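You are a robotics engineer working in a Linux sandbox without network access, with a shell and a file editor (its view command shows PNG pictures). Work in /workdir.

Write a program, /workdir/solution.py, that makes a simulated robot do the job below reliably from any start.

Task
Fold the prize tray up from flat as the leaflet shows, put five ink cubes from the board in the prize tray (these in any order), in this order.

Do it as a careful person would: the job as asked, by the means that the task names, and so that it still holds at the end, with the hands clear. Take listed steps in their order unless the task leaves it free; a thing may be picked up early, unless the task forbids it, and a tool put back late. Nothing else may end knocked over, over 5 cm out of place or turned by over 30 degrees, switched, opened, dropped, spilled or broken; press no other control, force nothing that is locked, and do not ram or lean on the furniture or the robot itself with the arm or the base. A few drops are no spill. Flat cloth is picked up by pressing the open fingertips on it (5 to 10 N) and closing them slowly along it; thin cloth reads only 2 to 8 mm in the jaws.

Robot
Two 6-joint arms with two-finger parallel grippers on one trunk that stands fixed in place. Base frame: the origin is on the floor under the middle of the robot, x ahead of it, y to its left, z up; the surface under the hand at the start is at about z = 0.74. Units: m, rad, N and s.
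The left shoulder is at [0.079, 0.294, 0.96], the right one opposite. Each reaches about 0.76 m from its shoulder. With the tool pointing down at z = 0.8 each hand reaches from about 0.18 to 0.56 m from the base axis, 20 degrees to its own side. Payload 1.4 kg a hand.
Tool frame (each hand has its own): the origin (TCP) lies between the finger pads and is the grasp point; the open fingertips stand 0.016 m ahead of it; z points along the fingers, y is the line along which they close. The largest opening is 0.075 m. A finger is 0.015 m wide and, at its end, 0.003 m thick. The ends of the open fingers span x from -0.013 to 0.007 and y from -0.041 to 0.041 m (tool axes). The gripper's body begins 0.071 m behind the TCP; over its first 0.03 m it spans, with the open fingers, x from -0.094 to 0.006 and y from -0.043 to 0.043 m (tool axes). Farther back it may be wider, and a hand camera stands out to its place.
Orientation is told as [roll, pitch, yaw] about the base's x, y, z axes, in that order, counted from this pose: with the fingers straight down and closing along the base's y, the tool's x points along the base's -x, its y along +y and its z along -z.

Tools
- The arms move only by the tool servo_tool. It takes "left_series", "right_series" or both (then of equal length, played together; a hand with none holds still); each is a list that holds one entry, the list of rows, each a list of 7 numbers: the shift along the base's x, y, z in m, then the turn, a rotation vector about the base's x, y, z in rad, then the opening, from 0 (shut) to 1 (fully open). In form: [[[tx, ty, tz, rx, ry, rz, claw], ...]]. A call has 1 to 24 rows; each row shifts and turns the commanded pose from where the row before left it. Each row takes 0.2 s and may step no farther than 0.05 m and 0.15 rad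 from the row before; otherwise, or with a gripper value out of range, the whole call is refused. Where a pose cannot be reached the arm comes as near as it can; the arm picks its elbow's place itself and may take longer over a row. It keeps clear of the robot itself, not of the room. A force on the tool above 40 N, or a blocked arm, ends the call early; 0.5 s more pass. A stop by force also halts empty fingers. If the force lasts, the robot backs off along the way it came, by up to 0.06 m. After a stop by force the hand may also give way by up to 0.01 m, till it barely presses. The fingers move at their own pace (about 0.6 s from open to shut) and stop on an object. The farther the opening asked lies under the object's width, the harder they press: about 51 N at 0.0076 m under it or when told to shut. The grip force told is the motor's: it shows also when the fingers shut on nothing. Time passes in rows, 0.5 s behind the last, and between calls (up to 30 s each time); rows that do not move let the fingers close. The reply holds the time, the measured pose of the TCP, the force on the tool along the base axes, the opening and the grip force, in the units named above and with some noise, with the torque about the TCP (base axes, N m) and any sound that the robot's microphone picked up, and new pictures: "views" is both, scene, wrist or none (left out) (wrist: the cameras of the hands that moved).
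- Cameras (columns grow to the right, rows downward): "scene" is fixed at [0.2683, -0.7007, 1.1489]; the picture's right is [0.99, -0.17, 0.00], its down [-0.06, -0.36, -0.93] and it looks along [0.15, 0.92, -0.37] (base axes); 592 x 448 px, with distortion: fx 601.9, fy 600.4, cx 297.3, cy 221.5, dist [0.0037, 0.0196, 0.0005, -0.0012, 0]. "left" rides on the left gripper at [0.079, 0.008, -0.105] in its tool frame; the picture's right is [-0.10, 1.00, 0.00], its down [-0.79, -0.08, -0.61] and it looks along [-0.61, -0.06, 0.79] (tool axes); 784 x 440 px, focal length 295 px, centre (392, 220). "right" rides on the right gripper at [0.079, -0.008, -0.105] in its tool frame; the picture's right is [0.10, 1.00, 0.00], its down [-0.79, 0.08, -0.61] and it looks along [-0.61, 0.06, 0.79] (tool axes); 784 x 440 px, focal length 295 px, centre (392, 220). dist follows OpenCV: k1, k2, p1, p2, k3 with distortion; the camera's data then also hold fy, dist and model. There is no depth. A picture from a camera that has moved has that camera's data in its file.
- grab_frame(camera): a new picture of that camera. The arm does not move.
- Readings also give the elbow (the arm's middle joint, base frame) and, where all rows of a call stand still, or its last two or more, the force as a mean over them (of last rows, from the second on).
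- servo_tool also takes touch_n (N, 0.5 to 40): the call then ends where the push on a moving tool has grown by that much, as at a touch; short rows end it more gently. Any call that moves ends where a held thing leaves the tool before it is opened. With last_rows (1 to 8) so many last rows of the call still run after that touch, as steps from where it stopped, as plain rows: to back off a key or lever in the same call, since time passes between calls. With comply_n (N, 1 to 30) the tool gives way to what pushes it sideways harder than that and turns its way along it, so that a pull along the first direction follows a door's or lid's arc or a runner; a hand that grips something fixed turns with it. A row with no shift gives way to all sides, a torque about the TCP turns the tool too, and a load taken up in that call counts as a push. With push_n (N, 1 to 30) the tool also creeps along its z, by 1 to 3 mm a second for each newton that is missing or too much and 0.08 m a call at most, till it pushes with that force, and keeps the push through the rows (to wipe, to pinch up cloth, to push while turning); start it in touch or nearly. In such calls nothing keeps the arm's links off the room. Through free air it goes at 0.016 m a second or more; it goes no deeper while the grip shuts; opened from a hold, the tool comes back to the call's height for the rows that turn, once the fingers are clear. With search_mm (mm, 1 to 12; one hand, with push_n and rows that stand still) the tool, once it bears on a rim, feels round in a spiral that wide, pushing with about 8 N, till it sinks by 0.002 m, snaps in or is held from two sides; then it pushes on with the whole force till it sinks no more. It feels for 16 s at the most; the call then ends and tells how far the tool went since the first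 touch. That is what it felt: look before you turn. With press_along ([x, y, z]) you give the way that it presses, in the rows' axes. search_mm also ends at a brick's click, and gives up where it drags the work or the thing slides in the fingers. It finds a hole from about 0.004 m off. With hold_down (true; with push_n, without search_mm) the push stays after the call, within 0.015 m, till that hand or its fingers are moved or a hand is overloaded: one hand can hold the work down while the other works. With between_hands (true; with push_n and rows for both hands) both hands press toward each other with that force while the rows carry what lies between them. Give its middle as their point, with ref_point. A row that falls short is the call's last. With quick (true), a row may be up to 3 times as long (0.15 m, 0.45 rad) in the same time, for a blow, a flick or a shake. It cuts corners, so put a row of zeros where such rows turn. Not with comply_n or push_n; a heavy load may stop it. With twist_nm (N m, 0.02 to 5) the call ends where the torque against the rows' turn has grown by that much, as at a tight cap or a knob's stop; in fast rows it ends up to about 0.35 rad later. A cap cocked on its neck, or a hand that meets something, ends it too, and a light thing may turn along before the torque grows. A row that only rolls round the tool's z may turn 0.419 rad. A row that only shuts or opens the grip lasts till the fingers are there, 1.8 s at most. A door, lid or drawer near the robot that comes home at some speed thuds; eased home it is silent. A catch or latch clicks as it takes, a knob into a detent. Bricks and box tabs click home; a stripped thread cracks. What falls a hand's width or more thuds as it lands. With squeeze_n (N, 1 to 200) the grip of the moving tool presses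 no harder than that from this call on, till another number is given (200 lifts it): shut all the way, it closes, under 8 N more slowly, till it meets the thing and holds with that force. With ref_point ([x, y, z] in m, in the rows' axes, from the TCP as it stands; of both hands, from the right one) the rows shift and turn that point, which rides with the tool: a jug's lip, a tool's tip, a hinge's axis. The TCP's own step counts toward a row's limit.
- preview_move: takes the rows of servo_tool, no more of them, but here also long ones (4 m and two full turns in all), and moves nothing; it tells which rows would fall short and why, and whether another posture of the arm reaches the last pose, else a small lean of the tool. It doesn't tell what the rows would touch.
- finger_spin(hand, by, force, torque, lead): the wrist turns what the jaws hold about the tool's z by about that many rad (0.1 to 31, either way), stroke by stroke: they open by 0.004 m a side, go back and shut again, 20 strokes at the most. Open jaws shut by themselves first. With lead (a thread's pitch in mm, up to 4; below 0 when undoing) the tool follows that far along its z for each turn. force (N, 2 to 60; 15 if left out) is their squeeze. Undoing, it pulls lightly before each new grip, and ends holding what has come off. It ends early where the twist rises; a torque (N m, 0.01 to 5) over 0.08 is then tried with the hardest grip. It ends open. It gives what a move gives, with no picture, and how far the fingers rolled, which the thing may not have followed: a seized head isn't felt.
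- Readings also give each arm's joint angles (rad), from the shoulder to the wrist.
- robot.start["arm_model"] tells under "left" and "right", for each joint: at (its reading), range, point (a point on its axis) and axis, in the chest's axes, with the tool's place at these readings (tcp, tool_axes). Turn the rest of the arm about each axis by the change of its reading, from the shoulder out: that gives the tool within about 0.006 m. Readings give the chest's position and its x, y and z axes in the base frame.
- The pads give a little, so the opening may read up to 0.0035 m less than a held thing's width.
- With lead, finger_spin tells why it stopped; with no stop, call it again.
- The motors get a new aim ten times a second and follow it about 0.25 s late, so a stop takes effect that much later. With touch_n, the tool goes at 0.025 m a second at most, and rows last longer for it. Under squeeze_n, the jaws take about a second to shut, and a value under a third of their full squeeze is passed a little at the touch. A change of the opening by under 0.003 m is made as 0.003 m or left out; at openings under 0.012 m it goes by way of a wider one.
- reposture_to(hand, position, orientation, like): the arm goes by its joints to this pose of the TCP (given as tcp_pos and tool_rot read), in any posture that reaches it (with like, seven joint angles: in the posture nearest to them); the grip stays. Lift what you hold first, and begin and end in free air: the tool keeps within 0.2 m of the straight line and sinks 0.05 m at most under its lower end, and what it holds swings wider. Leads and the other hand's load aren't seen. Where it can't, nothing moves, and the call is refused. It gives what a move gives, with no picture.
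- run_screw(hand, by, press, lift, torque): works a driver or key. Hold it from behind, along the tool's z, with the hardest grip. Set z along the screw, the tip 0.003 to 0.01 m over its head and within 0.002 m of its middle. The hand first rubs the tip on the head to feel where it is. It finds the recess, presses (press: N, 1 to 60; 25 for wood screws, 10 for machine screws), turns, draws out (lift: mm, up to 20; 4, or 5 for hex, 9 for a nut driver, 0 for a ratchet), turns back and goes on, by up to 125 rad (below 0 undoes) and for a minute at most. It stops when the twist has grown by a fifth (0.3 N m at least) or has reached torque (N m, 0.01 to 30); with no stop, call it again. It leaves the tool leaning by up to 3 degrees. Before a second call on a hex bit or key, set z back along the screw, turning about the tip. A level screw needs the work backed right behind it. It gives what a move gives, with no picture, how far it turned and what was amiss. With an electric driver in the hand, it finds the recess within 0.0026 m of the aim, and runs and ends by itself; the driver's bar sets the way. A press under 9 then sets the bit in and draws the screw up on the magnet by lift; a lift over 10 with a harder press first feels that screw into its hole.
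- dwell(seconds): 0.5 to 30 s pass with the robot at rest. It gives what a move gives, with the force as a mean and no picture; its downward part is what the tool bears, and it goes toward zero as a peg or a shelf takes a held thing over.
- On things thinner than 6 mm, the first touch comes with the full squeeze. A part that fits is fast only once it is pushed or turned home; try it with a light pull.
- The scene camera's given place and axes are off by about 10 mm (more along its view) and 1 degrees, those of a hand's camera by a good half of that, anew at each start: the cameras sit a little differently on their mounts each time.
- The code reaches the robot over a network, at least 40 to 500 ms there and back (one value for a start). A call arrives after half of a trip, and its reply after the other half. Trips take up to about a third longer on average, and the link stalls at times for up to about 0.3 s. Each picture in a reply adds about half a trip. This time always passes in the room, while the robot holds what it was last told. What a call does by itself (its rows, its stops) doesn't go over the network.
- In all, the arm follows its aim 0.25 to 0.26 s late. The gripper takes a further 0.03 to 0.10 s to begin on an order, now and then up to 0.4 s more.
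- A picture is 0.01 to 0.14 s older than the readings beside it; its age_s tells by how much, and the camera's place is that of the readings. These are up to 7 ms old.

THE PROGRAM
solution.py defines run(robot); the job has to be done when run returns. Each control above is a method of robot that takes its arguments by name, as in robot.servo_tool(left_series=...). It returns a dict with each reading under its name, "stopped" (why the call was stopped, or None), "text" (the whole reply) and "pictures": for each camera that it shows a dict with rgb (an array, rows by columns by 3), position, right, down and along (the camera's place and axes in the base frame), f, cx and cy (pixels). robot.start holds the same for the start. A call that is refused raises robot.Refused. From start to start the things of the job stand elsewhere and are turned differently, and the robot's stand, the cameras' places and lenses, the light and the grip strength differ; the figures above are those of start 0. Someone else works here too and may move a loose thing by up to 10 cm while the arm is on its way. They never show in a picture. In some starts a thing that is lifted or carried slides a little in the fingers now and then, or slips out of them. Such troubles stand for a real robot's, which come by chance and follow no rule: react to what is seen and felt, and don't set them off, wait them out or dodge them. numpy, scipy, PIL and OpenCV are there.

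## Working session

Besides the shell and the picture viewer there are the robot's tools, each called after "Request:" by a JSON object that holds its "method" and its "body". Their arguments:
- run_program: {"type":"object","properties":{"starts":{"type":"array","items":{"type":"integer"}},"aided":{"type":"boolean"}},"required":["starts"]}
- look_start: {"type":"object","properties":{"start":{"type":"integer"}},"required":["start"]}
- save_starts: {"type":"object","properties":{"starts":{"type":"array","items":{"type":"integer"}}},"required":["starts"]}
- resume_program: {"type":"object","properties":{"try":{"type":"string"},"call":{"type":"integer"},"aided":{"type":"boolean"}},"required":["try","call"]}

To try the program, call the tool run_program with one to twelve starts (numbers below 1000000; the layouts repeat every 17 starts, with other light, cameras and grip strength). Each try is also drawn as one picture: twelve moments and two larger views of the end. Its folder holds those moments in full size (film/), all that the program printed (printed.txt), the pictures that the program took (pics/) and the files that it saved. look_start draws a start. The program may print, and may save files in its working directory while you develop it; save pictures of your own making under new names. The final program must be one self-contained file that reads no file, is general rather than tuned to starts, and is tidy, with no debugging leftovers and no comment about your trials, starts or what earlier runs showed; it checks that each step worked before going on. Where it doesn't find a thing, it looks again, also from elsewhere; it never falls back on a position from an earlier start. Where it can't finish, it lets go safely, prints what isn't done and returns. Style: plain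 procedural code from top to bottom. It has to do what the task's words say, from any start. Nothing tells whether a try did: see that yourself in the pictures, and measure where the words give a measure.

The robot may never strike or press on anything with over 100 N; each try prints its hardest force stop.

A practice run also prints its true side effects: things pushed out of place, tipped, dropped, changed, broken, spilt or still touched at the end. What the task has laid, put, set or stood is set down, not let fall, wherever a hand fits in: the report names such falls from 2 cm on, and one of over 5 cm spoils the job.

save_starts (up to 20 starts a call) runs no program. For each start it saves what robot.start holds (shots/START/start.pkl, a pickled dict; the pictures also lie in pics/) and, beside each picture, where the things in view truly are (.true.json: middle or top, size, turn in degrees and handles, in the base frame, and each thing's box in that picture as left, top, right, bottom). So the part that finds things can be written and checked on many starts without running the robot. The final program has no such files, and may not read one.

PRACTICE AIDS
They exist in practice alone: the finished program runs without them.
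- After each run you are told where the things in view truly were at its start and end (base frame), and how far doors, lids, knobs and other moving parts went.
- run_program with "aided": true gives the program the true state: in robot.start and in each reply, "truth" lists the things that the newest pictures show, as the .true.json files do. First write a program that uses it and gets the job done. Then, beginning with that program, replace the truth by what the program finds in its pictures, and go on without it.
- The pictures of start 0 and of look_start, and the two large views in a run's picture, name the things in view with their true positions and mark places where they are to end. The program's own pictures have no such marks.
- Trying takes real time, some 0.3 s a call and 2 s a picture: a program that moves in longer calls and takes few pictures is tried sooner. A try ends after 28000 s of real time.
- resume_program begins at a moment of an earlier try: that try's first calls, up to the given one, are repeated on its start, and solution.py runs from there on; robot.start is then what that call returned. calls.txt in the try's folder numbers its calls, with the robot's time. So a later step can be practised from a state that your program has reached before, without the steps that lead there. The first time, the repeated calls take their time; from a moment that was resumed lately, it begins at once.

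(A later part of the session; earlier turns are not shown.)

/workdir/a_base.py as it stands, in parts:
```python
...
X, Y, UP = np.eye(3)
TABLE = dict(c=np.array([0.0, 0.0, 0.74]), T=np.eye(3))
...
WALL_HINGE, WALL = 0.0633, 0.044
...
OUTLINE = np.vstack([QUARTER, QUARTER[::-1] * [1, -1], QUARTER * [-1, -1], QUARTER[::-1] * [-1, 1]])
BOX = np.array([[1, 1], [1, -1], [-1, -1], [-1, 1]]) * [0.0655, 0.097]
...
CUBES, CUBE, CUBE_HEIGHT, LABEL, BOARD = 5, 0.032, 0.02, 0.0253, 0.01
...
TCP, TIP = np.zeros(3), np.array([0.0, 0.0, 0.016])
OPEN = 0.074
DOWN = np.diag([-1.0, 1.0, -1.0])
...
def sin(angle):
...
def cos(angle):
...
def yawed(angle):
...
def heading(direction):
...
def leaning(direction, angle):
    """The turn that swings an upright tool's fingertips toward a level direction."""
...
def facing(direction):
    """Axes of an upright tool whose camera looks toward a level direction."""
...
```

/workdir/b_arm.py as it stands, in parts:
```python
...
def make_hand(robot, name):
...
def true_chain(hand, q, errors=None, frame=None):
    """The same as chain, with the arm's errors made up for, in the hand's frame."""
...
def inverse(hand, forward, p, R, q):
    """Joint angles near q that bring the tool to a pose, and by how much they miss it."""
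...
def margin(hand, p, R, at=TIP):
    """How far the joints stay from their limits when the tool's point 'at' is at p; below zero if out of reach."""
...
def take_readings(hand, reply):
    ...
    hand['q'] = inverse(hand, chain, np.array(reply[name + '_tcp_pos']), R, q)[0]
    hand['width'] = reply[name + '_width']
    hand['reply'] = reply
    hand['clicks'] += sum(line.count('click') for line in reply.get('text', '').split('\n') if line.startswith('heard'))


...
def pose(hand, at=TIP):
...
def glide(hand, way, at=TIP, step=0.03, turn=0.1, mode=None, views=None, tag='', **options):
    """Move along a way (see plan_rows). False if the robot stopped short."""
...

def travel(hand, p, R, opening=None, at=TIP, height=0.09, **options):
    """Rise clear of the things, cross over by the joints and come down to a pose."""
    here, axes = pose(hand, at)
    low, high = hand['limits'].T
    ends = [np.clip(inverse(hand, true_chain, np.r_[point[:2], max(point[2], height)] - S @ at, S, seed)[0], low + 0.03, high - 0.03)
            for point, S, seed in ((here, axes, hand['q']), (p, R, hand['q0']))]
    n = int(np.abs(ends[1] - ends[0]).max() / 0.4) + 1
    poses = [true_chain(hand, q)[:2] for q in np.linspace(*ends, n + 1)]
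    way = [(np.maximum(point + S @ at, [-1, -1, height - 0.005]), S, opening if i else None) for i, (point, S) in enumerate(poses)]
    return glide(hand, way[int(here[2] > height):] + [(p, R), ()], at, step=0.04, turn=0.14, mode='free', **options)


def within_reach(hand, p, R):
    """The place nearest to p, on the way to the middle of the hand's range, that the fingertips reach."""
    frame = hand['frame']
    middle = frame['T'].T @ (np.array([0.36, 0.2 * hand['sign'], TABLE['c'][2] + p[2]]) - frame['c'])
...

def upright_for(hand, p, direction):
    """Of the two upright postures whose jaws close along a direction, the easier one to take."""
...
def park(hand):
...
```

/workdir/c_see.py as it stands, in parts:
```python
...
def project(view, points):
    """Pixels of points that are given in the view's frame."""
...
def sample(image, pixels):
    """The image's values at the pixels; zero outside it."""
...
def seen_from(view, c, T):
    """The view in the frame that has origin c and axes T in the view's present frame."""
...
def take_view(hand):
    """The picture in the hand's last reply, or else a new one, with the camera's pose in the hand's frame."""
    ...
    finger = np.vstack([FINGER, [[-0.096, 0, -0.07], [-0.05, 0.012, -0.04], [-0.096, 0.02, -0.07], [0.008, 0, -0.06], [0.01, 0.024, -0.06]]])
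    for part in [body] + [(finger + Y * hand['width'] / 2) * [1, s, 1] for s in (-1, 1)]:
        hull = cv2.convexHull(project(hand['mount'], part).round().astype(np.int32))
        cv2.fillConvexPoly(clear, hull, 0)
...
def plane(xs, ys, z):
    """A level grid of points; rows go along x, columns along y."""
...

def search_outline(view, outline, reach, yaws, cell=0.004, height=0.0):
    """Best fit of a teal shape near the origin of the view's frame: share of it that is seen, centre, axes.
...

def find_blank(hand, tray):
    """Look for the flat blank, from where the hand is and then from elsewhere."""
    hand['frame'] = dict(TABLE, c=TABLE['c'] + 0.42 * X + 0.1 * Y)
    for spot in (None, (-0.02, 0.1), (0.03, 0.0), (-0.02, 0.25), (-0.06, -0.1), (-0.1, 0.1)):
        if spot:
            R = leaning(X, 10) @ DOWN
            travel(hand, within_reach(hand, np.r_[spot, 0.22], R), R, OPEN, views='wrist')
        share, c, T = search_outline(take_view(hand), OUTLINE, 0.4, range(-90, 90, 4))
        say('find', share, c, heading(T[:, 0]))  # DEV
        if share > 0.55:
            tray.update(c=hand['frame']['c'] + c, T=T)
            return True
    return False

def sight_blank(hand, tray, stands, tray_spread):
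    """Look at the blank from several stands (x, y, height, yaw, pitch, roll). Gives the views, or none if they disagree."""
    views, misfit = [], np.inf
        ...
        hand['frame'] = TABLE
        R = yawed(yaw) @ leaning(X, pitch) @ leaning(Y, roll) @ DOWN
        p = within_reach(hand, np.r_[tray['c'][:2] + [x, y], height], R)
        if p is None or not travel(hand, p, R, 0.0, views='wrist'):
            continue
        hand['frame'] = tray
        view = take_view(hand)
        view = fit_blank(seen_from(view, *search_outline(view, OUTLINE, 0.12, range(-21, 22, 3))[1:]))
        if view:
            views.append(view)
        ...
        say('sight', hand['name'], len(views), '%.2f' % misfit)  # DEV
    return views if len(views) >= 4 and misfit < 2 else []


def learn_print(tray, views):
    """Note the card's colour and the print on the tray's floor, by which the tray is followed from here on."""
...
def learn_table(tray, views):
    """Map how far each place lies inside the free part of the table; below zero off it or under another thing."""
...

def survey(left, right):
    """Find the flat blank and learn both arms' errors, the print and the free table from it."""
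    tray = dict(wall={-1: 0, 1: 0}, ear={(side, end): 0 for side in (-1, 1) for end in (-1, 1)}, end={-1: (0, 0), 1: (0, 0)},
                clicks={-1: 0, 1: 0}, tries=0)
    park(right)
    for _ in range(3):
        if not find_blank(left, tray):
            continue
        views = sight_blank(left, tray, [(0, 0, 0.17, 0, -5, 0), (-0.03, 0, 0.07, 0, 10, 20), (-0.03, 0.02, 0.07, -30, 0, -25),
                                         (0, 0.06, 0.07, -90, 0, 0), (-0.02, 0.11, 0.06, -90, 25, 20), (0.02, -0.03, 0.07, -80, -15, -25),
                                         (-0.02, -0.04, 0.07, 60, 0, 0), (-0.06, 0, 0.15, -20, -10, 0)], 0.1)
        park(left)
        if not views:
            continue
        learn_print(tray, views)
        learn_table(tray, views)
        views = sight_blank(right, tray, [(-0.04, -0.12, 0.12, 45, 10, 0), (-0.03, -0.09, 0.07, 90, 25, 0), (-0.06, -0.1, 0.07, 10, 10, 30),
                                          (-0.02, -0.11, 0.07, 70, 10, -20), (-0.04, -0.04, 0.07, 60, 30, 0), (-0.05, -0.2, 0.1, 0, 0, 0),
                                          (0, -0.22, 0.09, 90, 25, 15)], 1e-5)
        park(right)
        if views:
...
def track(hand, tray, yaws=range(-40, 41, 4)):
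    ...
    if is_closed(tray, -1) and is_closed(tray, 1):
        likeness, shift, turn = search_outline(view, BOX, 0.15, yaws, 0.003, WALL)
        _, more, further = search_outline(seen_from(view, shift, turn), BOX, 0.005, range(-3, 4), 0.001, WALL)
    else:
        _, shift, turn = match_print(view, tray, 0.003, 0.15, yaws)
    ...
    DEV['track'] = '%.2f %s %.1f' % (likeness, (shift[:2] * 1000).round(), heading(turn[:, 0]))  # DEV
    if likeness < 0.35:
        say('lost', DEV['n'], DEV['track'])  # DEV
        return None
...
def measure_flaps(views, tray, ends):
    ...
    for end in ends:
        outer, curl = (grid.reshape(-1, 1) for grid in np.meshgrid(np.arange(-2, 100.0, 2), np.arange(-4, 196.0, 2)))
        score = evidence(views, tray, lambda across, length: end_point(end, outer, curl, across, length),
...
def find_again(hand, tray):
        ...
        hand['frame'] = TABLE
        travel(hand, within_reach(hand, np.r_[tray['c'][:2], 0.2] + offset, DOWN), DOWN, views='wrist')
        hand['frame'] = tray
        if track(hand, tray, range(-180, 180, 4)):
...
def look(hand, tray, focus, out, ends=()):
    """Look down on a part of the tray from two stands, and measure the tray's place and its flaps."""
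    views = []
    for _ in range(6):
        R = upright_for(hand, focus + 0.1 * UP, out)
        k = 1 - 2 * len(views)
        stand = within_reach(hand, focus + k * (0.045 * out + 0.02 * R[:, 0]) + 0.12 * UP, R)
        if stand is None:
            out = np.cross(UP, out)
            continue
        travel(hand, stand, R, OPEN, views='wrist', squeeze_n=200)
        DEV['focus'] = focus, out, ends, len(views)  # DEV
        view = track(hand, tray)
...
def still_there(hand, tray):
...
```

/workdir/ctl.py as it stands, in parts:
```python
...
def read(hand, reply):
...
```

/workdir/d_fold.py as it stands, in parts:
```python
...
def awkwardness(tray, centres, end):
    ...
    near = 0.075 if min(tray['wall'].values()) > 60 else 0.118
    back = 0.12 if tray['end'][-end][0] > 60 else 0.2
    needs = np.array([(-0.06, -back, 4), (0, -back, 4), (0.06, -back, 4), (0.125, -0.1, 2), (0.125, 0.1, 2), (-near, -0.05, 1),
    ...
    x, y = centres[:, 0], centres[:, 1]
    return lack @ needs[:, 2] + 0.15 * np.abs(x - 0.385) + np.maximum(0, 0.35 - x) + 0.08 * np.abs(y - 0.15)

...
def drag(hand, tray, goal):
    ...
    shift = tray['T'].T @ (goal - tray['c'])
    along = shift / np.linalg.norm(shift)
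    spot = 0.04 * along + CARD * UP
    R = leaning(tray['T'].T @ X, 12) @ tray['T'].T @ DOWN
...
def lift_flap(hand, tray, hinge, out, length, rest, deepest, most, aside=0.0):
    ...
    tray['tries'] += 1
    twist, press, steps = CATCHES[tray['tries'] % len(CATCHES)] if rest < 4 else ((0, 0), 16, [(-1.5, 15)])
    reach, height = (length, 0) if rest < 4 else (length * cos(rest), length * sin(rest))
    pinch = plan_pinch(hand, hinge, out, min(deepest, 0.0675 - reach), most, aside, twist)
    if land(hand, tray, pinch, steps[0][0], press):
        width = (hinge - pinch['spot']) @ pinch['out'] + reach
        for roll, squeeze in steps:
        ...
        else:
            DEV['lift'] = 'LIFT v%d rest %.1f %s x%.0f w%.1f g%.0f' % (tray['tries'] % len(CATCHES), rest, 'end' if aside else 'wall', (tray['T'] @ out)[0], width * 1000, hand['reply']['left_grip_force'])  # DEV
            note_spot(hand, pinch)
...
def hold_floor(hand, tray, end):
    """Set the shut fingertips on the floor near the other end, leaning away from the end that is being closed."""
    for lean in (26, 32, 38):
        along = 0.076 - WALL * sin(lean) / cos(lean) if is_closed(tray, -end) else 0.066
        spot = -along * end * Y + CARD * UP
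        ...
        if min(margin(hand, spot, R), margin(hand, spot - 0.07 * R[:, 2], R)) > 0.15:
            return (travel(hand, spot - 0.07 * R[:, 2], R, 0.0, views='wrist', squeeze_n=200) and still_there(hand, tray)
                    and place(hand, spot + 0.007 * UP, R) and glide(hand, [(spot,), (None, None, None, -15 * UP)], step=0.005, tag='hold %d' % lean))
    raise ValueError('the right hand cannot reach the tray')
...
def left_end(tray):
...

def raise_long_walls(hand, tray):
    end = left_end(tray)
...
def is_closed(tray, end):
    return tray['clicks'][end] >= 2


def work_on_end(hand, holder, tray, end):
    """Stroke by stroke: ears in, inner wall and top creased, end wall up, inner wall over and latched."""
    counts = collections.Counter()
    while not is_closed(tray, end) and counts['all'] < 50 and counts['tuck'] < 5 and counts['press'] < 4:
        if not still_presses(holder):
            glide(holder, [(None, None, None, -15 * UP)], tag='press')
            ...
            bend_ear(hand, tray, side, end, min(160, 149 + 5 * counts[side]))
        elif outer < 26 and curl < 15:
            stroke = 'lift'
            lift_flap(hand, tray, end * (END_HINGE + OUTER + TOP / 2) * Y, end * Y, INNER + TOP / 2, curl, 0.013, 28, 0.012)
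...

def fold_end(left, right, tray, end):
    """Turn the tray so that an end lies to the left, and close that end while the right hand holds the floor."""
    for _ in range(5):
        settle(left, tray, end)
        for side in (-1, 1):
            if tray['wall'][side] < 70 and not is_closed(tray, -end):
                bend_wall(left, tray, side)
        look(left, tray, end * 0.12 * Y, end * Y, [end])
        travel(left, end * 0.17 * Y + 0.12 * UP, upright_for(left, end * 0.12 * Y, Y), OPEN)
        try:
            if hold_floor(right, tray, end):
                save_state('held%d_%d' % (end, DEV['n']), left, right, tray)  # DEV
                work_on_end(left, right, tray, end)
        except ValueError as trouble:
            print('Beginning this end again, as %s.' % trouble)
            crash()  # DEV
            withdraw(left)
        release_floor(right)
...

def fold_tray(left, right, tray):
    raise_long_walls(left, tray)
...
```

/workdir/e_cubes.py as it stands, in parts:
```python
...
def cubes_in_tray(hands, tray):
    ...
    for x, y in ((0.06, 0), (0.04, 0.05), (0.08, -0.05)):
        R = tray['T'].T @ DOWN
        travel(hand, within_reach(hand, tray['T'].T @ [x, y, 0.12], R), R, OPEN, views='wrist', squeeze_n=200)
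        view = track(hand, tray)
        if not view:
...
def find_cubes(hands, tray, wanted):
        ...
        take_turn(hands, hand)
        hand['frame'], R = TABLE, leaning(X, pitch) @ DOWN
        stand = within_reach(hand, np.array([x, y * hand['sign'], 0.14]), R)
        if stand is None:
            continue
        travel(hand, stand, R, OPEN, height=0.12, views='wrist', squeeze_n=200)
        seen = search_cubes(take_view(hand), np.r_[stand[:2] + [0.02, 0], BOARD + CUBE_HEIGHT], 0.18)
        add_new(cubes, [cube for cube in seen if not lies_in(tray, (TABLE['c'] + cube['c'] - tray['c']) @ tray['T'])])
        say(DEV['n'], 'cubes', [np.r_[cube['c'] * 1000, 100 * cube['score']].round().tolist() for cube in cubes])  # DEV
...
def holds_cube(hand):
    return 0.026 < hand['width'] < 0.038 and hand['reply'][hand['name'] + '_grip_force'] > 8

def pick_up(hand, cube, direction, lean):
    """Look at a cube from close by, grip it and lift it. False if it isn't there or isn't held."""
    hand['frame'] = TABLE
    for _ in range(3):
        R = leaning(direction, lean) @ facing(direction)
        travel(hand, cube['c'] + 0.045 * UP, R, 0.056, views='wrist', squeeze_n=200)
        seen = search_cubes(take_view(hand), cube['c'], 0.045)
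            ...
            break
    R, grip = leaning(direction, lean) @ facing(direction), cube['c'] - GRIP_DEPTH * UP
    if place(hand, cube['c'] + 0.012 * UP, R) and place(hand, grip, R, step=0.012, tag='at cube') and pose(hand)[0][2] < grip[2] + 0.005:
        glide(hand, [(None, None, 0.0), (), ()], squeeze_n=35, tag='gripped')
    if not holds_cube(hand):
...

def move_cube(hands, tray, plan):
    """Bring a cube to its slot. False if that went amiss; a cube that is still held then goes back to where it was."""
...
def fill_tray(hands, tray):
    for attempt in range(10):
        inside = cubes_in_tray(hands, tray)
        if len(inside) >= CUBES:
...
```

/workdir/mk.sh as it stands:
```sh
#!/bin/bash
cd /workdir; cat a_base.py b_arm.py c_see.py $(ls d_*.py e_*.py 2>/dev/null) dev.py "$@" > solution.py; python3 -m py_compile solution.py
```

```bash
cd /workdir && cat ed.py mk.sh res.sh
cat > /tmp/e1.py <<'EOF'
exec(open('ed.py').read())
load('b_arm.py')
sub('travel','''def travel(hand, p, R, opening=None, at=TIP, height=0.09, **options):
    """Rise clear of the things, cross over by the joints and come down to a pose."""
    low, high = hand['limits'].T

    def raised(q):
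        point, axes = true_chain(hand, q)[:2]
        lack = max(0, height - (point + axes @ at)[2])
        return np.clip(inverse(hand, true_chain, point + lack * UP, axes, q)[0], low + 0.03, high - 0.03)

    ends = raised(hand['q']), raised(inverse(hand, true_chain, p - R @ at, R, hand['q0'])[0])
    n = int(np.abs(ends[1] - ends[0]).max() / 0.25) + 1
    poses = [true_chain(hand, raised(q))[:2] for q in np.linspace(*ends, n + 1)]
    way = [(point + axes @ at, axes, opening if i else None) for i, (point, axes) in enumerate(poses)]
    return glide(hand, way[int(pose(hand, at)[0][2] > height):] + [(p, R), ()], at, step=0.04, turn=0.14, mode='free', **options)
''')
save()
load('c_see.py')
sub('search_outline','''def search_outline(view, outline, reach, yaws, cell=0.004, height=0.0, least=1.0):
    """Best fit of a teal shape near the origin of the view's frame: likeness (0 to 1), centre, axes.

    Of a shape with a height only the rim counts, as things may stand in it. 'least' is the share that should be in view.
    """
    half, slack = int(np.linalg.norm(outline, axis=1).max() / cell) + 5, int(reach / cell)
    steps = np.arange(-half - slack, half + slack + 1) * cell
    pixels = project(view, np.array([plane(steps, steps, z) for z in (0.0, height)]))
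    evidence = (np.where(sample(view['teal'], pixels) > 0.16, 1, -1) * sample(view['clear'], pixels)).min(0).astype(np.float32)
    centres = plane(steps[half:-half], steps[half:-half], 0.0)
    best, square = (-np.inf, None, None), np.ones((9, 9), np.uint8)
    for yaw in yaws:
        shape = np.zeros((2 * half + 1,) * 2, np.uint8)
        corners = outline @ yawed(yaw)[:2, :2].T / cell + half
        cv2.fillPoly(shape, [(corners[:, ::-1] * 16).round().astype(np.int32)], 1, shift=4)
        kernel = 2 * shape.astype(np.float32) - cv2.dilate(shape, square) - (height > 0) * cv2.erode(shape, square)
        seen = cv2.matchTemplate(np.abs(evidence), np.abs(kernel), cv2.TM_CCORR)
        score = cv2.matchTemplate(evidence, kernel, cv2.TM_CCORR) / np.maximum(seen, least * np.abs(kernel).sum())
        if score.max() > best[0]:
            best = score.max(), centres[np.unravel_index(np.argmax(score), score.shape)], yawed(yaw)
    return best
''')
rep('''        likeness, shift, turn = search_outline(view, BOX, 0.15, yaws, 0.003, WALL)
        _, more, further = search_outline(seen_from(view, shift, turn), BOX, 0.005, range(-3, 4), 0.001, WALL)
''','''        likeness, shift, turn = search_outline(view, BOX, 0.15, [yaw for yaw in yaws if abs(yaw) < 90], 0.003, WALL, 0.4)
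        _, more, further = search_outline(seen_from(view, shift, turn), BOX, 0.005, range(-3, 4), 0.001, WALL, 0.1)
''')
rep('''    for part in [body] + [(finger + Y * hand['width'] / 2) * [1, s, 1] for s in (-1, 1)]:
''','''    held = [np.array(list(itertools.product((-0.021, 0.021), (-0.017, 0.017), (-0.005, 0.028))))] * int(holds_cube(hand))
    for part in [body] + [(finger + Y * hand['width'] / 2) * [1, s, 1] for s in (-1, 1)] + held:
''')
save()
load('b_arm.py')
rep('''    hand['width'] = reply[name + '_width']
''','''    hand['width'], hand['grip'] = reply[name + '_width'], reply[name + '_grip_force']
''')
save()
load('e_cubes.py')
rep("hand['reply'][hand['name'] + '_grip_force'] > 8","hand['grip'] > 8")
save()
EOF
python3 /tmp/e1.py
cat > t_box.py <<'EOF'
exec(open('t_lib.py').read())
import re
for s in sys.argv[1:]:
    d='runs/'+s
    n0=int(re.search(r'STATE end2 call (\d+)',open(d+'/out.txt').read()).group(1))
    out=[]
    for p in sorted(glob.glob(d+'/k/*.pkl')):
        n=int(p[-8:-4])
        if n<=n0 or len(out)>26: continue
        k=pickle.load(open(p,'rb'))
        if 'wall' not in k['frame']: continue
        t=k['known']['prize tray']
        fr=dict(c=np.r_[t['centre'][:2],0.74],T=yawed(t['yaw']-90),clicks={-1:2,1:2})
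        h=k['hand']; h['frame']=fr; h.setdefault('grip',20 if 0.03<h['width']<0.034 else 0)
        h['reply']=dict(pictures={h['name']:dict(rgb=np.ascontiguousarray(cv2.imread(f'{d}/k/{n:04d}.jpg')[...,::-1]))})
        say=lambda *a:None
        track(h,fr); out.append('%d%s%s %s'%(n,h['name'][0],'*' if h['grip']>8 else '',DEV['track']))
    print(s,' | '.join(out))
EOF
python3 t_box.py 061_start17 061_start19 061_start22 061_start31 061_start32
```

```text
import re
def load(f):
    global s,fn; fn=f; s=open(f).read()
def sub(name,new):
    global s
    m=re.search(r'^def %s\(.*?(?=^\n\n(def |# |[A-Z_]+ =)|\Z)'%name,s,re.S|re.M)
    assert m,name
    s=s[:m.start()]+new.lstrip('\n')+s[m.end():]
    s=re.sub(r'\n{4,}','\n\n\n',s)
def rep(a,b):
    global s
    assert s.count(a)==1,(s.count(a),a)
    s=s.replace(a,b)
def save(): open(fn,'w').write(s)
#!/bin/bash
cd /workdir; cat a_base.py b_arm.py c_see.py $(ls d_*.py e_*.py 2>/dev/null) dev.py "$@" > solution.py; python3 -m py_compile solution.py
#!/bin/bash
# res.sh pattern [width] : grep the newest batch
cd /workdir; b=$(ls runs | sort | tail -1 | cut -d_ -f1); for d in $(ls -d runs/${b}_* | sort -t t -k3 -n); do echo "## $d"; grep -E "$1" $d/out.txt | cut -c1-${2:-170} | tail -${3:-200}; done
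061_start17 813l 0.97 [ 6. -3.] 0.0 | 814l 0.92 [ 9. -1.] 0.0 | 815l 0.97 [ 6. -3.] 0.0 | 829l* 0.81 [15. -2.] 0.0 | 844l* 0.96 [ 9. -3.] 0.0 | 860l* 0.72 [15. -1.] 0.0 | 877r* 0.68 [11.  3.] -3.0 | 878r* 0.63 [ 7. -4.] 0.0 | 888l 0.94 [ 5. -4.] 0.0 | 889l 0.92 [ 7. -2.] 0.0 | 890l 0.95 [ 5. -3.] 0.0 | 900r* 0.70 [10.  3.] -1.0 | 901r* 0.67 [ 7. -4.] 0.0 | 911l 0.93 [ 5. -4.] 0.0 | 912l 0.98 [ 7. -1.] 0.0 | 913l 0.97 [ 5. -4.] 0.0 | 921r* 0.70 [10.  4.] -1.0 | 922r* 0.67 [ 7. -4.] 0.0 | 932l 0.92 [ 5. -4.] 0.0 | 933l 0.98 [ 7. -2.] 0.0 | 934l 0.94 [ 5. -3.] 0.0 | 944r* 0.70 [10.  4.] -3.0 | 945r* 0.68 [ 7. -4.] 0.0 | 956l 0.93 [ 5. -4.] 0.0 | 957l 0.95 [ 7. -2.] 0.0 | 958l 0.95 [ 5. -4.] 0.0 | 967r* 0.71 [10.  4.] -1.0
061_start19 884l 0.98 [ 1. -1.] 1.0 | 885l 0.94 [3. 1.] 1.0 | 886l 0.98 [ 1. -1.] 1.0 | 898l* 0.81 [3. 1.] 1.0 | 913r* 0.69 [6. 3.] 3.0 | 914r* 0.65 [2. 0.] 1.0 | 924l 0.98 [ 2. -1.] 1.0 | 925l 0.92 [3. 1.] 1.0 | 926l 0.98 [ 1. -1.] 1.0 | 937r* 0.71 [4. 5.] 1.0 | 938r* 0.65 [2. 0.] 1.0 | 949l 0.98 [1. 0.] 0.0 | 950l 0.94 [3. 1.] 1.0 | 951l 0.98 [1. 0.] 0.0 | 962r* 0.72 [4. 4.] 2.0 | 963r* 0.63 [3. 0.] 1.0 | 974l 0.98 [ 2. -1.] 1.0 | 975l 0.92 [4. 1.] 1.0 | 976l 0.97 [ 1. -1.] 1.0 | 987r* 0.71 [3. 5.] 1.0 | 988r* 0.65 [2. 0.] 1.0 | 997l 0.98 [ 2. -1.] 1.0 | 998l 0.94 [3. 1.] 1.0 | 999l 0.97 [ 1. -1.] 1.0 | 1010r* 0.70 [3. 6.] 1.0 | 1011r* 0.65 [2. 0.] 1.0 | 1022l 0.98 [1. 0.] 0.0
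061_start22 529l 0.96 [-15.  -1.] 0.0 | 530l 0.91 [-13.  -1.] 1.0 | 531l 0.90 [-13.  -2.] 0.0 | 545l* 0.79 [-7. -2.] 0.0 | 561l* 0.89 [-12.  -2.] 1.0 | 576r* 0.75 [-14.   4.] 1.0 | 587l 0.93 [-15.  -3.] 1.0 | 588l 0.99 [-14.  -4.] 0.0 | 589l 0.95 [-14.  -2.] 0.0 | 601r* 0.74 [-13.   4.] 1.0 | 612l 0.94 [-15.  -2.] 0.0 | 613l 0.99 [-14.  -3.] 0.0 | 614l 0.94 [-13.  -3.] 1.0 | 626r* 0.75 [-14.  18.] 1.0 | 636l 0.96 [-16.  -2.] 0.0 | 637l 0.98 [-14.  -3.] 0.0 | 638l 0.95 [-14.  -2.] 0.0 | 650r* 0.76 [-14.   4.] 1.0 | 660l 0.93 [-15.  -2.] 0.0 | 661l 0.99 [-14.  -3.] 0.0 | 662l 0.97 [-14.  -2.] 0.0 | 673r* 0.74 [-14.   3.] 1.0 | 683l 0.95 [-15.  -2.] 0.0 | 684l 0.98 [-14.  -3.] 0.0 | 685l 0.97 [-14.  -2.] 0.0 | 696r* 0.75 [-14.   4.] 1.0 | 705l 0.93 [-15.  -3.] 1.0
061_start31 1078l 0.92 [-1. -1.] -1.0 | 1079l 0.98 [1. 0.] -1.0 | 1080l 0.94 [-1. -1.] -1.0 | 1091r* 0.77 [0. 5.] -1.0 | 1102l 0.98 [-2. -3.] -1.0 | 1103l 0.93 [-1. -2.] -1.0 | 1104l 0.92 [-1. -1.] -1.0 | 1115r* 0.76 [1. 6.] -1.0 | 1126l 0.97 [-2. -3.] -1.0 | 1127l 0.95 [-1. -2.] -1.0 | 1128l 0.94 [-1. -1.] -1.0 | 1138r* 0.75 [0. 6.] -1.0 | 1139r* 0.67 [ 1. -2.] -1.0 | 1150l 0.97 [-1. -2.] -1.0 | 1151l 0.97 [1. 0.] -1.0 | 1152l 0.95 [-1. -1.] -1.0 | 1164r* 0.79 [1. 6.] -1.0 | 1165r* 0.68 [ 1. -1.] -1.0 | 1176l 0.97 [-1. -2.] -1.0 | 1177l 0.97 [ 1. -1.] -1.0 | 1178l 0.96 [-1. -1.] -1.0 | 1189r* 0.76 [2. 6.] -1.0 | 1190r* 0.66 [ 1. -1.] -1.0 | 1201l 0.97 [-1. -2.] -1.0 | 1202l 0.95 [ 1. -1.] -1.0 | 1203l 0.96 [-1. -1.] -1.0 | 1214r* 0.78 [1. 6.] -1.0
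061_start32 796l 0.99 [ 2. -5.] 0.0 | 797l 0.96 [ 4. -4.] 0.0 | 798l 0.99 [ 2. -5.] 0.0 | 808r* 0.80 [7. 4.] 1.0 | 809r* 0.77 [ 4. -2.] -1.0 | 810r* 0.81 [6. 4.] 1.0 | 819l 0.95 [ 2. -7.] 0.0 | 820l 0.97 [ 3. -6.] 0.0 | 821l 0.97 [ 2. -5.] 0.0 | 831r* 0.80 [7. 5.] 1.0 | 832r* 0.70 [12. -2.] 1.0 | 841l 0.97 [ 2. -6.] 0.0 | 842l 0.95 [ 4. -4.] 0.0 | 843l 0.97 [ 2. -6.] 0.0 | 867r* 0.80 [7. 4.] 1.0 | 868r* 0.70 [12. -2.] 1.0 | 879l 0.98 [ 1. -5.] 0.0 | 880l 0.99 [ 4. -4.] 0.0 | 881l 0.99 [ 2. -5.] 0.0 | 906r* 0.74 [8. 2.] 2.0 | 907r* 0.71 [12. -1.] 1.0 | 908r* 0.73 [8. 5.] 2.0 | 909r* 0.68 [12. -1.] 1.0 | 919l 0.99 [ 1. -5.] 0.0 | 920l 0.99 [ 4. -4.] 0.0 | 921l 0.98 [ 1. -5.] 0.0 | 945r* 0.77 [8. 2.] 2.0
```

```bash
cd /workdir && cat > /tmp/e2.py <<'EOF'
exec(open('ed.py').read())
load('b_arm.py')
sub('within_reach','''def go_near(hand, p, R, opening=None, **options):
    """Take a picture from the place nearest to p, on the way to the middle of the hand's range, that the fingertips reach."""
    frame = hand['frame']
    middle = frame['T'].T @ (np.array([0.36, 0.2 * hand['sign'], TABLE['c'][2] + p[2]]) - frame['c'])
    for point in np.linspace(p, middle, 11):
        if (frame['c'] + frame['T'] @ point)[0] > 0.27 and margin(hand, point, R) > 0.08:
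            return travel(hand, point, R, opening, views='wrist', **options)
    return False
''')
save()

load('c_see.py')
rep('''        if spot:
            R = leaning(X, 10) @ DOWN
            travel(hand, within_reach(hand, np.r_[spot, 0.22], R), R, OPEN, views='wrist')
''','''        if spot:
            go_near(hand, np.r_[spot, 0.22], leaning(X, 10) @ DOWN, OPEN)
''')
rep('''        R = yawed(yaw) @ leaning(X, pitch) @ leaning(Y, roll) @ DOWN
        p = within_reach(hand, np.r_[tray['c'][:2] + [x, y], height], R)
        if p is None or not travel(hand, p, R, 0.0, views='wrist'):
            continue
''','''        if not go_near(hand, np.r_[tray['c'][:2] + [x, y], height], yawed(yaw) @ leaning(X, pitch) @ leaning(Y, roll) @ DOWN, 0.0):
            continue
''')
rep('''            return tray
    return None
''','''            return tray
    raise ValueError('the flat blank is not to be seen clearly')
''')
rep('''    view = take_view(hand)
    if is_closed(tray, -1) and is_closed(tray, 1):
''','''    view, closed = take_view(hand), is_closed(tray, -1) and is_closed(tray, 1)
    if closed:
''')
rep("    if likeness < 0.35:\n","    if likeness < (0.55 if closed else 0.35):\n")
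rep('''        travel(hand, within_reach(hand, np.r_[tray['c'][:2], 0.2] + offset, DOWN), DOWN, views='wrist')
''','''        go_near(hand, np.r_[tray['c'][:2], 0.2] + offset, DOWN)
''')
rep('''        stand = within_reach(hand, focus + k * (0.045 * out + 0.02 * R[:, 0]) + 0.12 * UP, R)
        if stand is None:
            out = np.cross(UP, out)
            continue
        travel(hand, stand, R, OPEN, views='wrist', squeeze_n=200)
''','''        if not go_near(hand, focus + k * (0.045 * out + 0.02 * R[:, 0]) + 0.12 * UP, R, OPEN, squeeze_n=200):
            out = np.cross(UP, out)
            continue
''')
rep("    for _ in range(6):\n        R = upright_for(hand, focus","    for _ in range(8):\n        R = upright_for(hand, focus")
rep("np.meshgrid(np.arange(-2, 100.0, 2), np.arange(-4, 196.0, 2))","np.meshgrid(np.arange(0, 100.0, 2), np.arange(-4, 196.0, 2))")
save()

load('d_fold.py')
rep("+ np.maximum(0, 0.35 - x) +","+ 3 * np.maximum(0, 0.35 - x) +")
rep("    along = shift / np.linalg.norm(shift)\n","    along = yawed(heading(shift)) @ X\n")
rep('''    twist, press, steps = CATCHES[tray['tries'] % len(CATCHES)] if rest < 4 else ((0, 0), 16, [(-1.5, 15)])
    reach, height = (length, 0) if rest < 4 else (length * cos(rest), length * sin(rest))
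    pinch = plan_pinch(hand, hinge, out, min(deepest, 0.0675 - reach), most, aside, twist)
    if land(hand, tray, pinch, steps[0][0], press):
''','''    twist, press, steps = CATCHES[tray['tries'] % len(CATCHES)] if rest < 8 else ((0, 0), 16, [(-1.5, 15)])
    reach, height = (length, 0) if rest < 8 else (length * cos(rest), length * sin(rest))
    inset = min(deepest, 0.0675 - reach)
    pinch = plan_pinch(hand, hinge, out, inset, most, aside, twist)
    if land(hand, tray, pinch, steps[0][0], press, min(OPEN, inset + reach + 0.008)):
''')
rep("hand['reply']['left_grip_force']","hand['grip']")
rep("        elif outer < 26 and curl < 15:\n","        elif outer < 26 and curl < 14:\n")
sub('raise_long_walls','''def wall_ease(hand, tray, side):
    """How far the hand can roll at a long wall; not at all where it would meet the robot's body."""
    if (tray['c'] + side * 0.08 * tray['T'][:, 0])[0] < 0.26:
        return 0
    return min(wall_pinch(hand, side, rest)['top'] for rest in (0, 60))


def raise_long_walls(hand, tray):
    end, folds, drags = left_end(tray), {-1: 0, 1: 0}, 0
    for _ in range(120):
        ease = {side: wall_ease(hand, tray, side) for side in (-1, 1) if tray['wall'][side] < np.interp(folds[side], (2, 3, 8), (85, 76, 70))}
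        if not ease:
            return
        side = max(ease, key=lambda side: ease[side] + tray['wall'][side] // 10 - 0.1 * side * end)
        if tray['wall'][-side] > 60:
            settle(hand, tray, end)
        elif ease[side] < min(27, 40 - 3 * drags):
            goal = best_place(tray, end)[0] - 0.015 * np.clip(drags - 1, 0, 3) * X
            say('-- drag', ease, goal)  # DEV
            drag(hand, tray, np.maximum(goal, [0.37, -1, 0]))
            look(hand, tray, 0 * X, Y)
            drags += 1
            continue
        folds[side] += tray['wall'][side] > 60
        bend_wall(hand, tray, side)
    raise ValueError('a long wall does not stay up')
''')
sub('fold_end','''def fold_end(left, right, tray, end):
    """Turn the tray so that an end lies to the left, and close that end while the right hand holds the floor."""
    if is_closed(tray, end):
        return
    settle(left, tray, end)
    for side in (-1, 1):
        if tray['wall'][side] < 70 and not is_closed(tray, -end):
            bend_wall(left, tray, side)
    look(left, tray, end * 0.12 * Y, end * Y, [end])
    travel(left, end * 0.17 * Y + 0.12 * UP, upright_for(left, end * 0.12 * Y, Y), OPEN)
    if hold_floor(right, tray, end):
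        save_state('held%d_%d' % (end, DEV['n']), left, right, tray)  # DEV
        work_on_end(left, right, tray, end)
    if not is_closed(tray, end):
        raise ValueError('an end wall has not latched')
    release_floor(right)
''')
i=s.index('def fold_tray'); s=s[:i].rstrip()+'\n'
globals()['s']=s
save()

load('e_cubes.py')
rep('''        R = tray['T'].T @ DOWN
        travel(hand, within_reach(hand, tray['T'].T @ [x, y, 0.12], R), R, OPEN, views='wrist', squeeze_n=200)
''','''        go_near(hand, tray['T'].T @ [x, y, 0.12], tray['T'].T @ DOWN, OPEN, squeeze_n=200)
''')
rep('''        hand['frame'], R = TABLE, leaning(X, pitch) @ DOWN
        stand = within_reach(hand, np.array([x, y * hand['sign'], 0.14]), R)
        if stand is None:
            continue
        travel(hand, stand, R, OPEN, height=0.12, views='wrist', squeeze_n=200)
        seen = search_cubes(take_view(hand), np.r_[stand[:2] + [0.02, 0], BOARD + CUBE_HEIGHT], 0.18)
''','''        hand['frame'] = TABLE
        go_near(hand, np.array([x, y * hand['sign'], 0.14]), leaning(X, pitch) @ DOWN, OPEN, height=0.12, squeeze_n=200)
        seen = search_cubes(take_view(hand), np.r_[pose(hand)[0][:2] + [0.02, 0], BOARD + CUBE_HEIGHT], 0.18)
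''')
save()
EOF
python3 /tmp/e2.py; grep -n within_reach *_*.py | grep -v "^t_"; tail -22 d_fold.py
```

```text
            close_end(hand, tray, end)
        counts.update([stroke, 'all'])
        tray['clicks'][end] += hand['clicks'] - heard
        look(hand, tray, end * 0.12 * Y, end * Y, [end])


def fold_end(left, right, tray, end):
    """Turn the tray so that an end lies to the left, and close that end while the right hand holds the floor."""
    if is_closed(tray, end):
        return
    settle(left, tray, end)
    for side in (-1, 1):
        if tray['wall'][side] < 70 and not is_closed(tray, -end):
            bend_wall(left, tray, side)
    look(left, tray, end * 0.12 * Y, end * Y, [end])
    travel(left, end * 0.17 * Y + 0.12 * UP, upright_for(left, end * 0.12 * Y, Y), OPEN)
    if hold_floor(right, tray, end):
        save_state('held%d_%d' % (end, DEV['n']), left, right, tray)  # DEV
        work_on_end(left, right, tray, end)
    if not is_closed(tray, end):
        raise ValueError('an end wall has not latched')
    release_floor(right)
```

```bash
cd /workdir && cat > /tmp/e3.py <<'EOF'
exec(open('ed.py').read())
load('c_see.py')
sub('find_blank','''def find_blank(hand, tray):
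    """Look for the flat blank, from where the hand is and then from elsewhere."""
    hand['frame'] = dict(TABLE, c=TABLE['c'] + 0.42 * X + 0.1 * Y)
    for spot in (None, (-0.02, 0.1), (0.03, 0.0), (-0.02, 0.25), (-0.06, -0.1), (-0.1, 0.1)):
        if spot:
            go_near(hand, np.r_[spot, 0.22], leaning(X, 10) @ DOWN, OPEN)
        likeness, c, T = search_outline(take_view(hand), OUTLINE, 0.4, range(-90, 90, 4))
        say('find', likeness, c, heading(T[:, 0]))  # DEV
        if likeness > 0.55:
            tray.update(c=hand['frame']['c'] + c, T=T)
            return
    raise ValueError('the flat blank is not to be seen')
''')
rep('''Gives the views, or none if they disagree."""''','''Gives the views."""''')
rep('''    return views if len(views) >= 4 and misfit < 2 else []
''','''    if len(views) < 4 or misfit > 2:
        raise ValueError('the views of the flat blank do not agree')
    park(hand)
    return views
''')
sub('survey','''def survey(left, right):
    """Find the flat blank and learn both arms' errors, the print and the free table from it."""
    tray = dict(wall={-1: 0, 1: 0}, ear={(side, end): 0 for side in (-1, 1) for end in (-1, 1)}, end={-1: (0, 0), 1: (0, 0)},
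                clicks={-1: 0, 1: 0}, tries=0)
    park(right)
    find_blank(left, tray)
    views = sight_blank(left, tray, [(0, 0, 0.17, 0, -5, 0), (-0.03, 0, 0.07, 0, 10, 20), (-0.03, 0.02, 0.07, -30, 0, -25),
                                     (0, 0.06, 0.07, -90, 0, 0), (-0.02, 0.11, 0.06, -90, 25, 20), (0.02, -0.03, 0.07, -80, -15, -25),
                                     (-0.02, -0.04, 0.07, 60, 0, 0), (-0.06, 0, 0.15, -20, -10, 0)], 0.1)
    learn_print(tray, views)
    learn_table(tray, views)
    sight_blank(right, tray, [(-0.04, -0.12, 0.12, 45, 10, 0), (-0.03, -0.09, 0.07, 90, 25, 0), (-0.06, -0.1, 0.07, 10, 10, 30),
                              (-0.02, -0.11, 0.07, 70, 10, -20), (-0.04, -0.04, 0.07, 60, 30, 0), (-0.05, -0.2, 0.1, 0, 0, 0),
                              (0, -0.22, 0.09, 90, 25, 15)], 1e-5)
    left['frame'] = tray
    view = go_near(left, 0.14 * UP, tray['T'].T @ DOWN, OPEN) and track(left, tray)
    if not view or view['moved'] > 0.012:
        raise ValueError('the flat blank has been moved')
    return tray
''')
rep('''    views = []
    for _ in range(8):
''','''    hand['frame'], views = tray, []
    for _ in range(8):
''')
save()

load('d_fold.py')
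rep("back = 0.12 if tray['end'][-end][0] > 60 else 0.2","back = 0.12 if is_closed(tray, -end) else 0.2")
rep('''    for lean in (26, 32, 38):
''','''    hand['frame'] = tray
    for lean in (26, 32, 38):
''')
rep('''            return (travel(hand, spot - 0.07 * R[:, 2], R, 0.0, views='wrist', squeeze_n=200) and still_there(hand, tray)
''','''            return (any(travel(hand, spot - 0.07 * R[:, 2], R, 0.0, views='wrist', squeeze_n=200) and still_there(hand, tray) for _ in range(2))
''')
rep('''    counts = collections.Counter()
''','''    counts = collections.Counter()
    look(hand, tray, end * 0.12 * Y, end * Y, [end])
''')
rep('''    if is_closed(tray, end):
        return
    settle(left, tray, end)
''','''    if is_closed(tray, end):
        return
    look(left, tray, 0 * X, Y)
    settle(left, tray, end)
''')
rep('''    look(left, tray, end * 0.12 * Y, end * Y, [end])
    travel(left, end * 0.17 * Y''','''    travel(left, end * 0.17 * Y''')
rep('''def raise_long_walls(hand, tray):
''','''def raise_long_walls(hand, tray):
    look(hand, tray, 0 * X, Y)
''')
save()

load('e_cubes.py')
rep('''    R, grip = leaning(direction, lean) @ facing(direction), cube['c'] - GRIP_DEPTH * UP
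''','''    R, grip = leaning(direction, lean) @ facing(direction), cube['c'] - GRIP_DEPTH * UP
    hand['taken from'] = cube['c'], R
''')
sub('move_cube','''def put_back(hand):
    """Return a cube that is still held to where it was taken from."""
    hand['frame'] = TABLE
    for _ in range(3):
        if holds_cube(hand):
            top, R = hand['taken from']
            travel(hand, np.r_[top[:2], CARRY_HEIGHT], R, height=CARRY_HEIGHT)
            set_down(hand, top, R)


def move_cube(hands, tray, plan):
    """Bring a cube to its slot. False if that went amiss."""
    hand, cube, lean = plan['hand'], plan['cube'], plan['lean']
    say('plan', hand['name'], plan['ease'], lean, cube['c'], heading(plan['to_pick']), plan['slot'], heading(tray['T'] @ plan['to_put']))  # DEV
    take_turn(hands, hand)
    done = pick_up(hand, cube, plan['to_pick'], lean) and put_in(hand, tray, plan['slot'], plan['to_put'], lean)
    put_back(hand)
    return done
''')
rep("    for attempt in range(10):\n","    for attempt in range(6):\n")
rep("    return 0.026 < hand['width'] < 0.038 and hand['grip'] > 8","    return 'taken from' in hand and 0.026 < hand['width'] < 0.038 and hand['grip'] > 8")
save()
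EOF
python3 /tmp/e3.py
cat > f_run.py <<'EOF'
# ---------------------------------------------------------------- the job

def clear_hands(hands):
    """Set a held cube down, let go of everything else and move both hands out of the way."""
    for hand, release in zip(hands, (withdraw, release_floor)):
        for step in (put_back, release, park):
            try:
                if not hand['parked']:
                    step(hand)
            except (ValueError, hand['robot'].Refused) as trouble:
                print('The %s hand has trouble getting clear: %s.' % (hand['name'], trouble))
                crash()  # DEV


def persist(hands, step, *arguments):
    """Try a step several times, with the hands taken away in between; each step goes on from what it then sees."""
    for tries_left in range(5, -1, -1):
        try:
            return step(*arguments)
        except (ValueError, hands[0]['robot'].Refused) as trouble:
            crash()  # DEV
            if not tries_left:
                raise
            print('Trying again, as %s.' % trouble)
            clear_hands(hands)


def run(robot):
    hands = left, right = make_hand(robot, 'left'), make_hand(robot, 'right')
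    undone = 'The tray is not folded and the ink cubes are not in it'
    try:
        tray = persist(hands, survey, left, right)
        save_state('cal', left, right, tray)  # DEV
        persist(hands, raise_long_walls, left, tray)
        save_state('walls', left, right, tray)  # DEV
        first = left_end(tray)
        for end in (first, -first):
            persist(hands, fold_end, left, right, tray, end)
            save_state('end%d' % (1 + (end != first)), left, right, tray)  # DEV
        undone = 'The tray is folded, but not all of the ink cubes are in it'
        DEV['cubes'] = True  # DEV
        persist(hands, fill_tray, hands, tray)
        print('The tray is folded and latched, and the five ink cubes are in it.')
        say('DONE', DEV['n'])  # DEV
    except (ValueError, robot.Refused) as trouble:
        print('%s: %s.' % (undone, trouble))
    clear_hands(hands)
EOF
cat > mk.sh <<'EOF'
#!/bin/bash
cd /workdir; for f in a_base.py b_arm.py c_see.py d_fold.py e_cubes.py f_run.py dev.py "$@"; do cat $f; echo; echo; done > solution.py; python3 -m py_compile solution.py
EOF
cat > fin.py <<'EOF'
import ast,re
parts=[open(f).read().strip('\n') for f in 'a_base.py b_arm.py c_see.py d_fold.py e_cubes.py f_run.py'.split()]
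src='\n\n\n'.join(parts)+'\n'
src=''.join(l for l in src.splitlines(True) if not l.rstrip().endswith('# DEV'))
lines=src.splitlines(True); off=[0]
for l in lines: off.append(off[-1]+len(l))
cuts=[(off[k.lineno-1]+k.col_offset,off[k.end_lineno-1]+k.end_col_offset) for k in ast.walk(ast.parse(src)) if isinstance(k,ast.keyword) and k.arg=='tag']
for a,b in sorted(cuts,reverse=True):
    src=src[:a].rstrip()[:-1]+src[b:]
src=src.replace(" tag='',","")
assert 'DEV' not in src and not re.search(r'\btag\b|\bsay\(|\blog\(hand|crash\(|save_state',src)
compile(src,'solution.py','exec')
open('solution.py','w').write(src); open('final.py','w').write(src)
print(len(src.splitlines()),'lines; longest',max(map(len,src.splitlines())))
EOF
python3 fin.py && python3 -m pyflakes solution.py 2>&1 | head; sed -i "s/for f in \['a_base.py','b_arm.py','c_see.py'\].*+\['dev.py'\]:/for f in 'a_base.py b_arm.py c_see.py d_fold.py e_cubes.py f_run.py dev.py'.split():/" t_lib.py; ./mk.sh
```

```text
1445 lines; longest 156
python3.13: No module named pyflakes
```

```bash
cd /workdir && cat > chk.py <<'EOF'
import ast,builtins,sys,symtable
src=open(sys.argv[1]).read(); t=symtable.symtable(src,'x','exec')
top={s.get_name() for s in t.get_symbols() if s.is_assigned() or s.is_imported() or s.is_namespace()}
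used=set()
def walk(t):
    for s in t.get_symbols():
        if s.is_global() and s.is_referenced(): used.add(s.get_name())
        if t.get_type()=='function' and s.is_local() and not s.is_referenced() and s.get_name() not in('_',) and not any(s.get_name() in [x.get_name() for x in c.get_symbols()] for c in t.get_children()): print('unused',t.get_name(),s.get_name())
    for c in t.get_children(): walk(c)
walk(t)
print('undefined',used-top-set(dir(builtins))); print('unused top',top-used)
EOF
python3 chk.py final.py
```

```text
unused gravity_torques centres
unused gravity_torques weights
unused genexpr .0
unused travel opening
unused genexpr .0
unused genexpr .0
unused find_mount trim
unused take_view finger
unused genexpr .0
unused misfit x
unused genexpr .0
unused genexpr s
unused genexpr .0
unused genexpr .0
unused genexpr .0
unused genexpr .0
unused genexpr .0
unused genexpr .0
unused leave roll
unused ear_way wall
unused genexpr .0
unused genexpr .0
unused tuck tray
unused genexpr .0
unused genexpr .0
unused genexpr .0
unused genexpr .0
unused genexpr .0
unused lies_in tray
unused find_cubes tray
unused genexpr .0
unused genexpr .0
unused genexpr .0
unused genexpr .0
unused genexpr .0
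unused genexpr .0
unused genexpr .0
undefined set()
unused top {'CUBE', 'run'}
```

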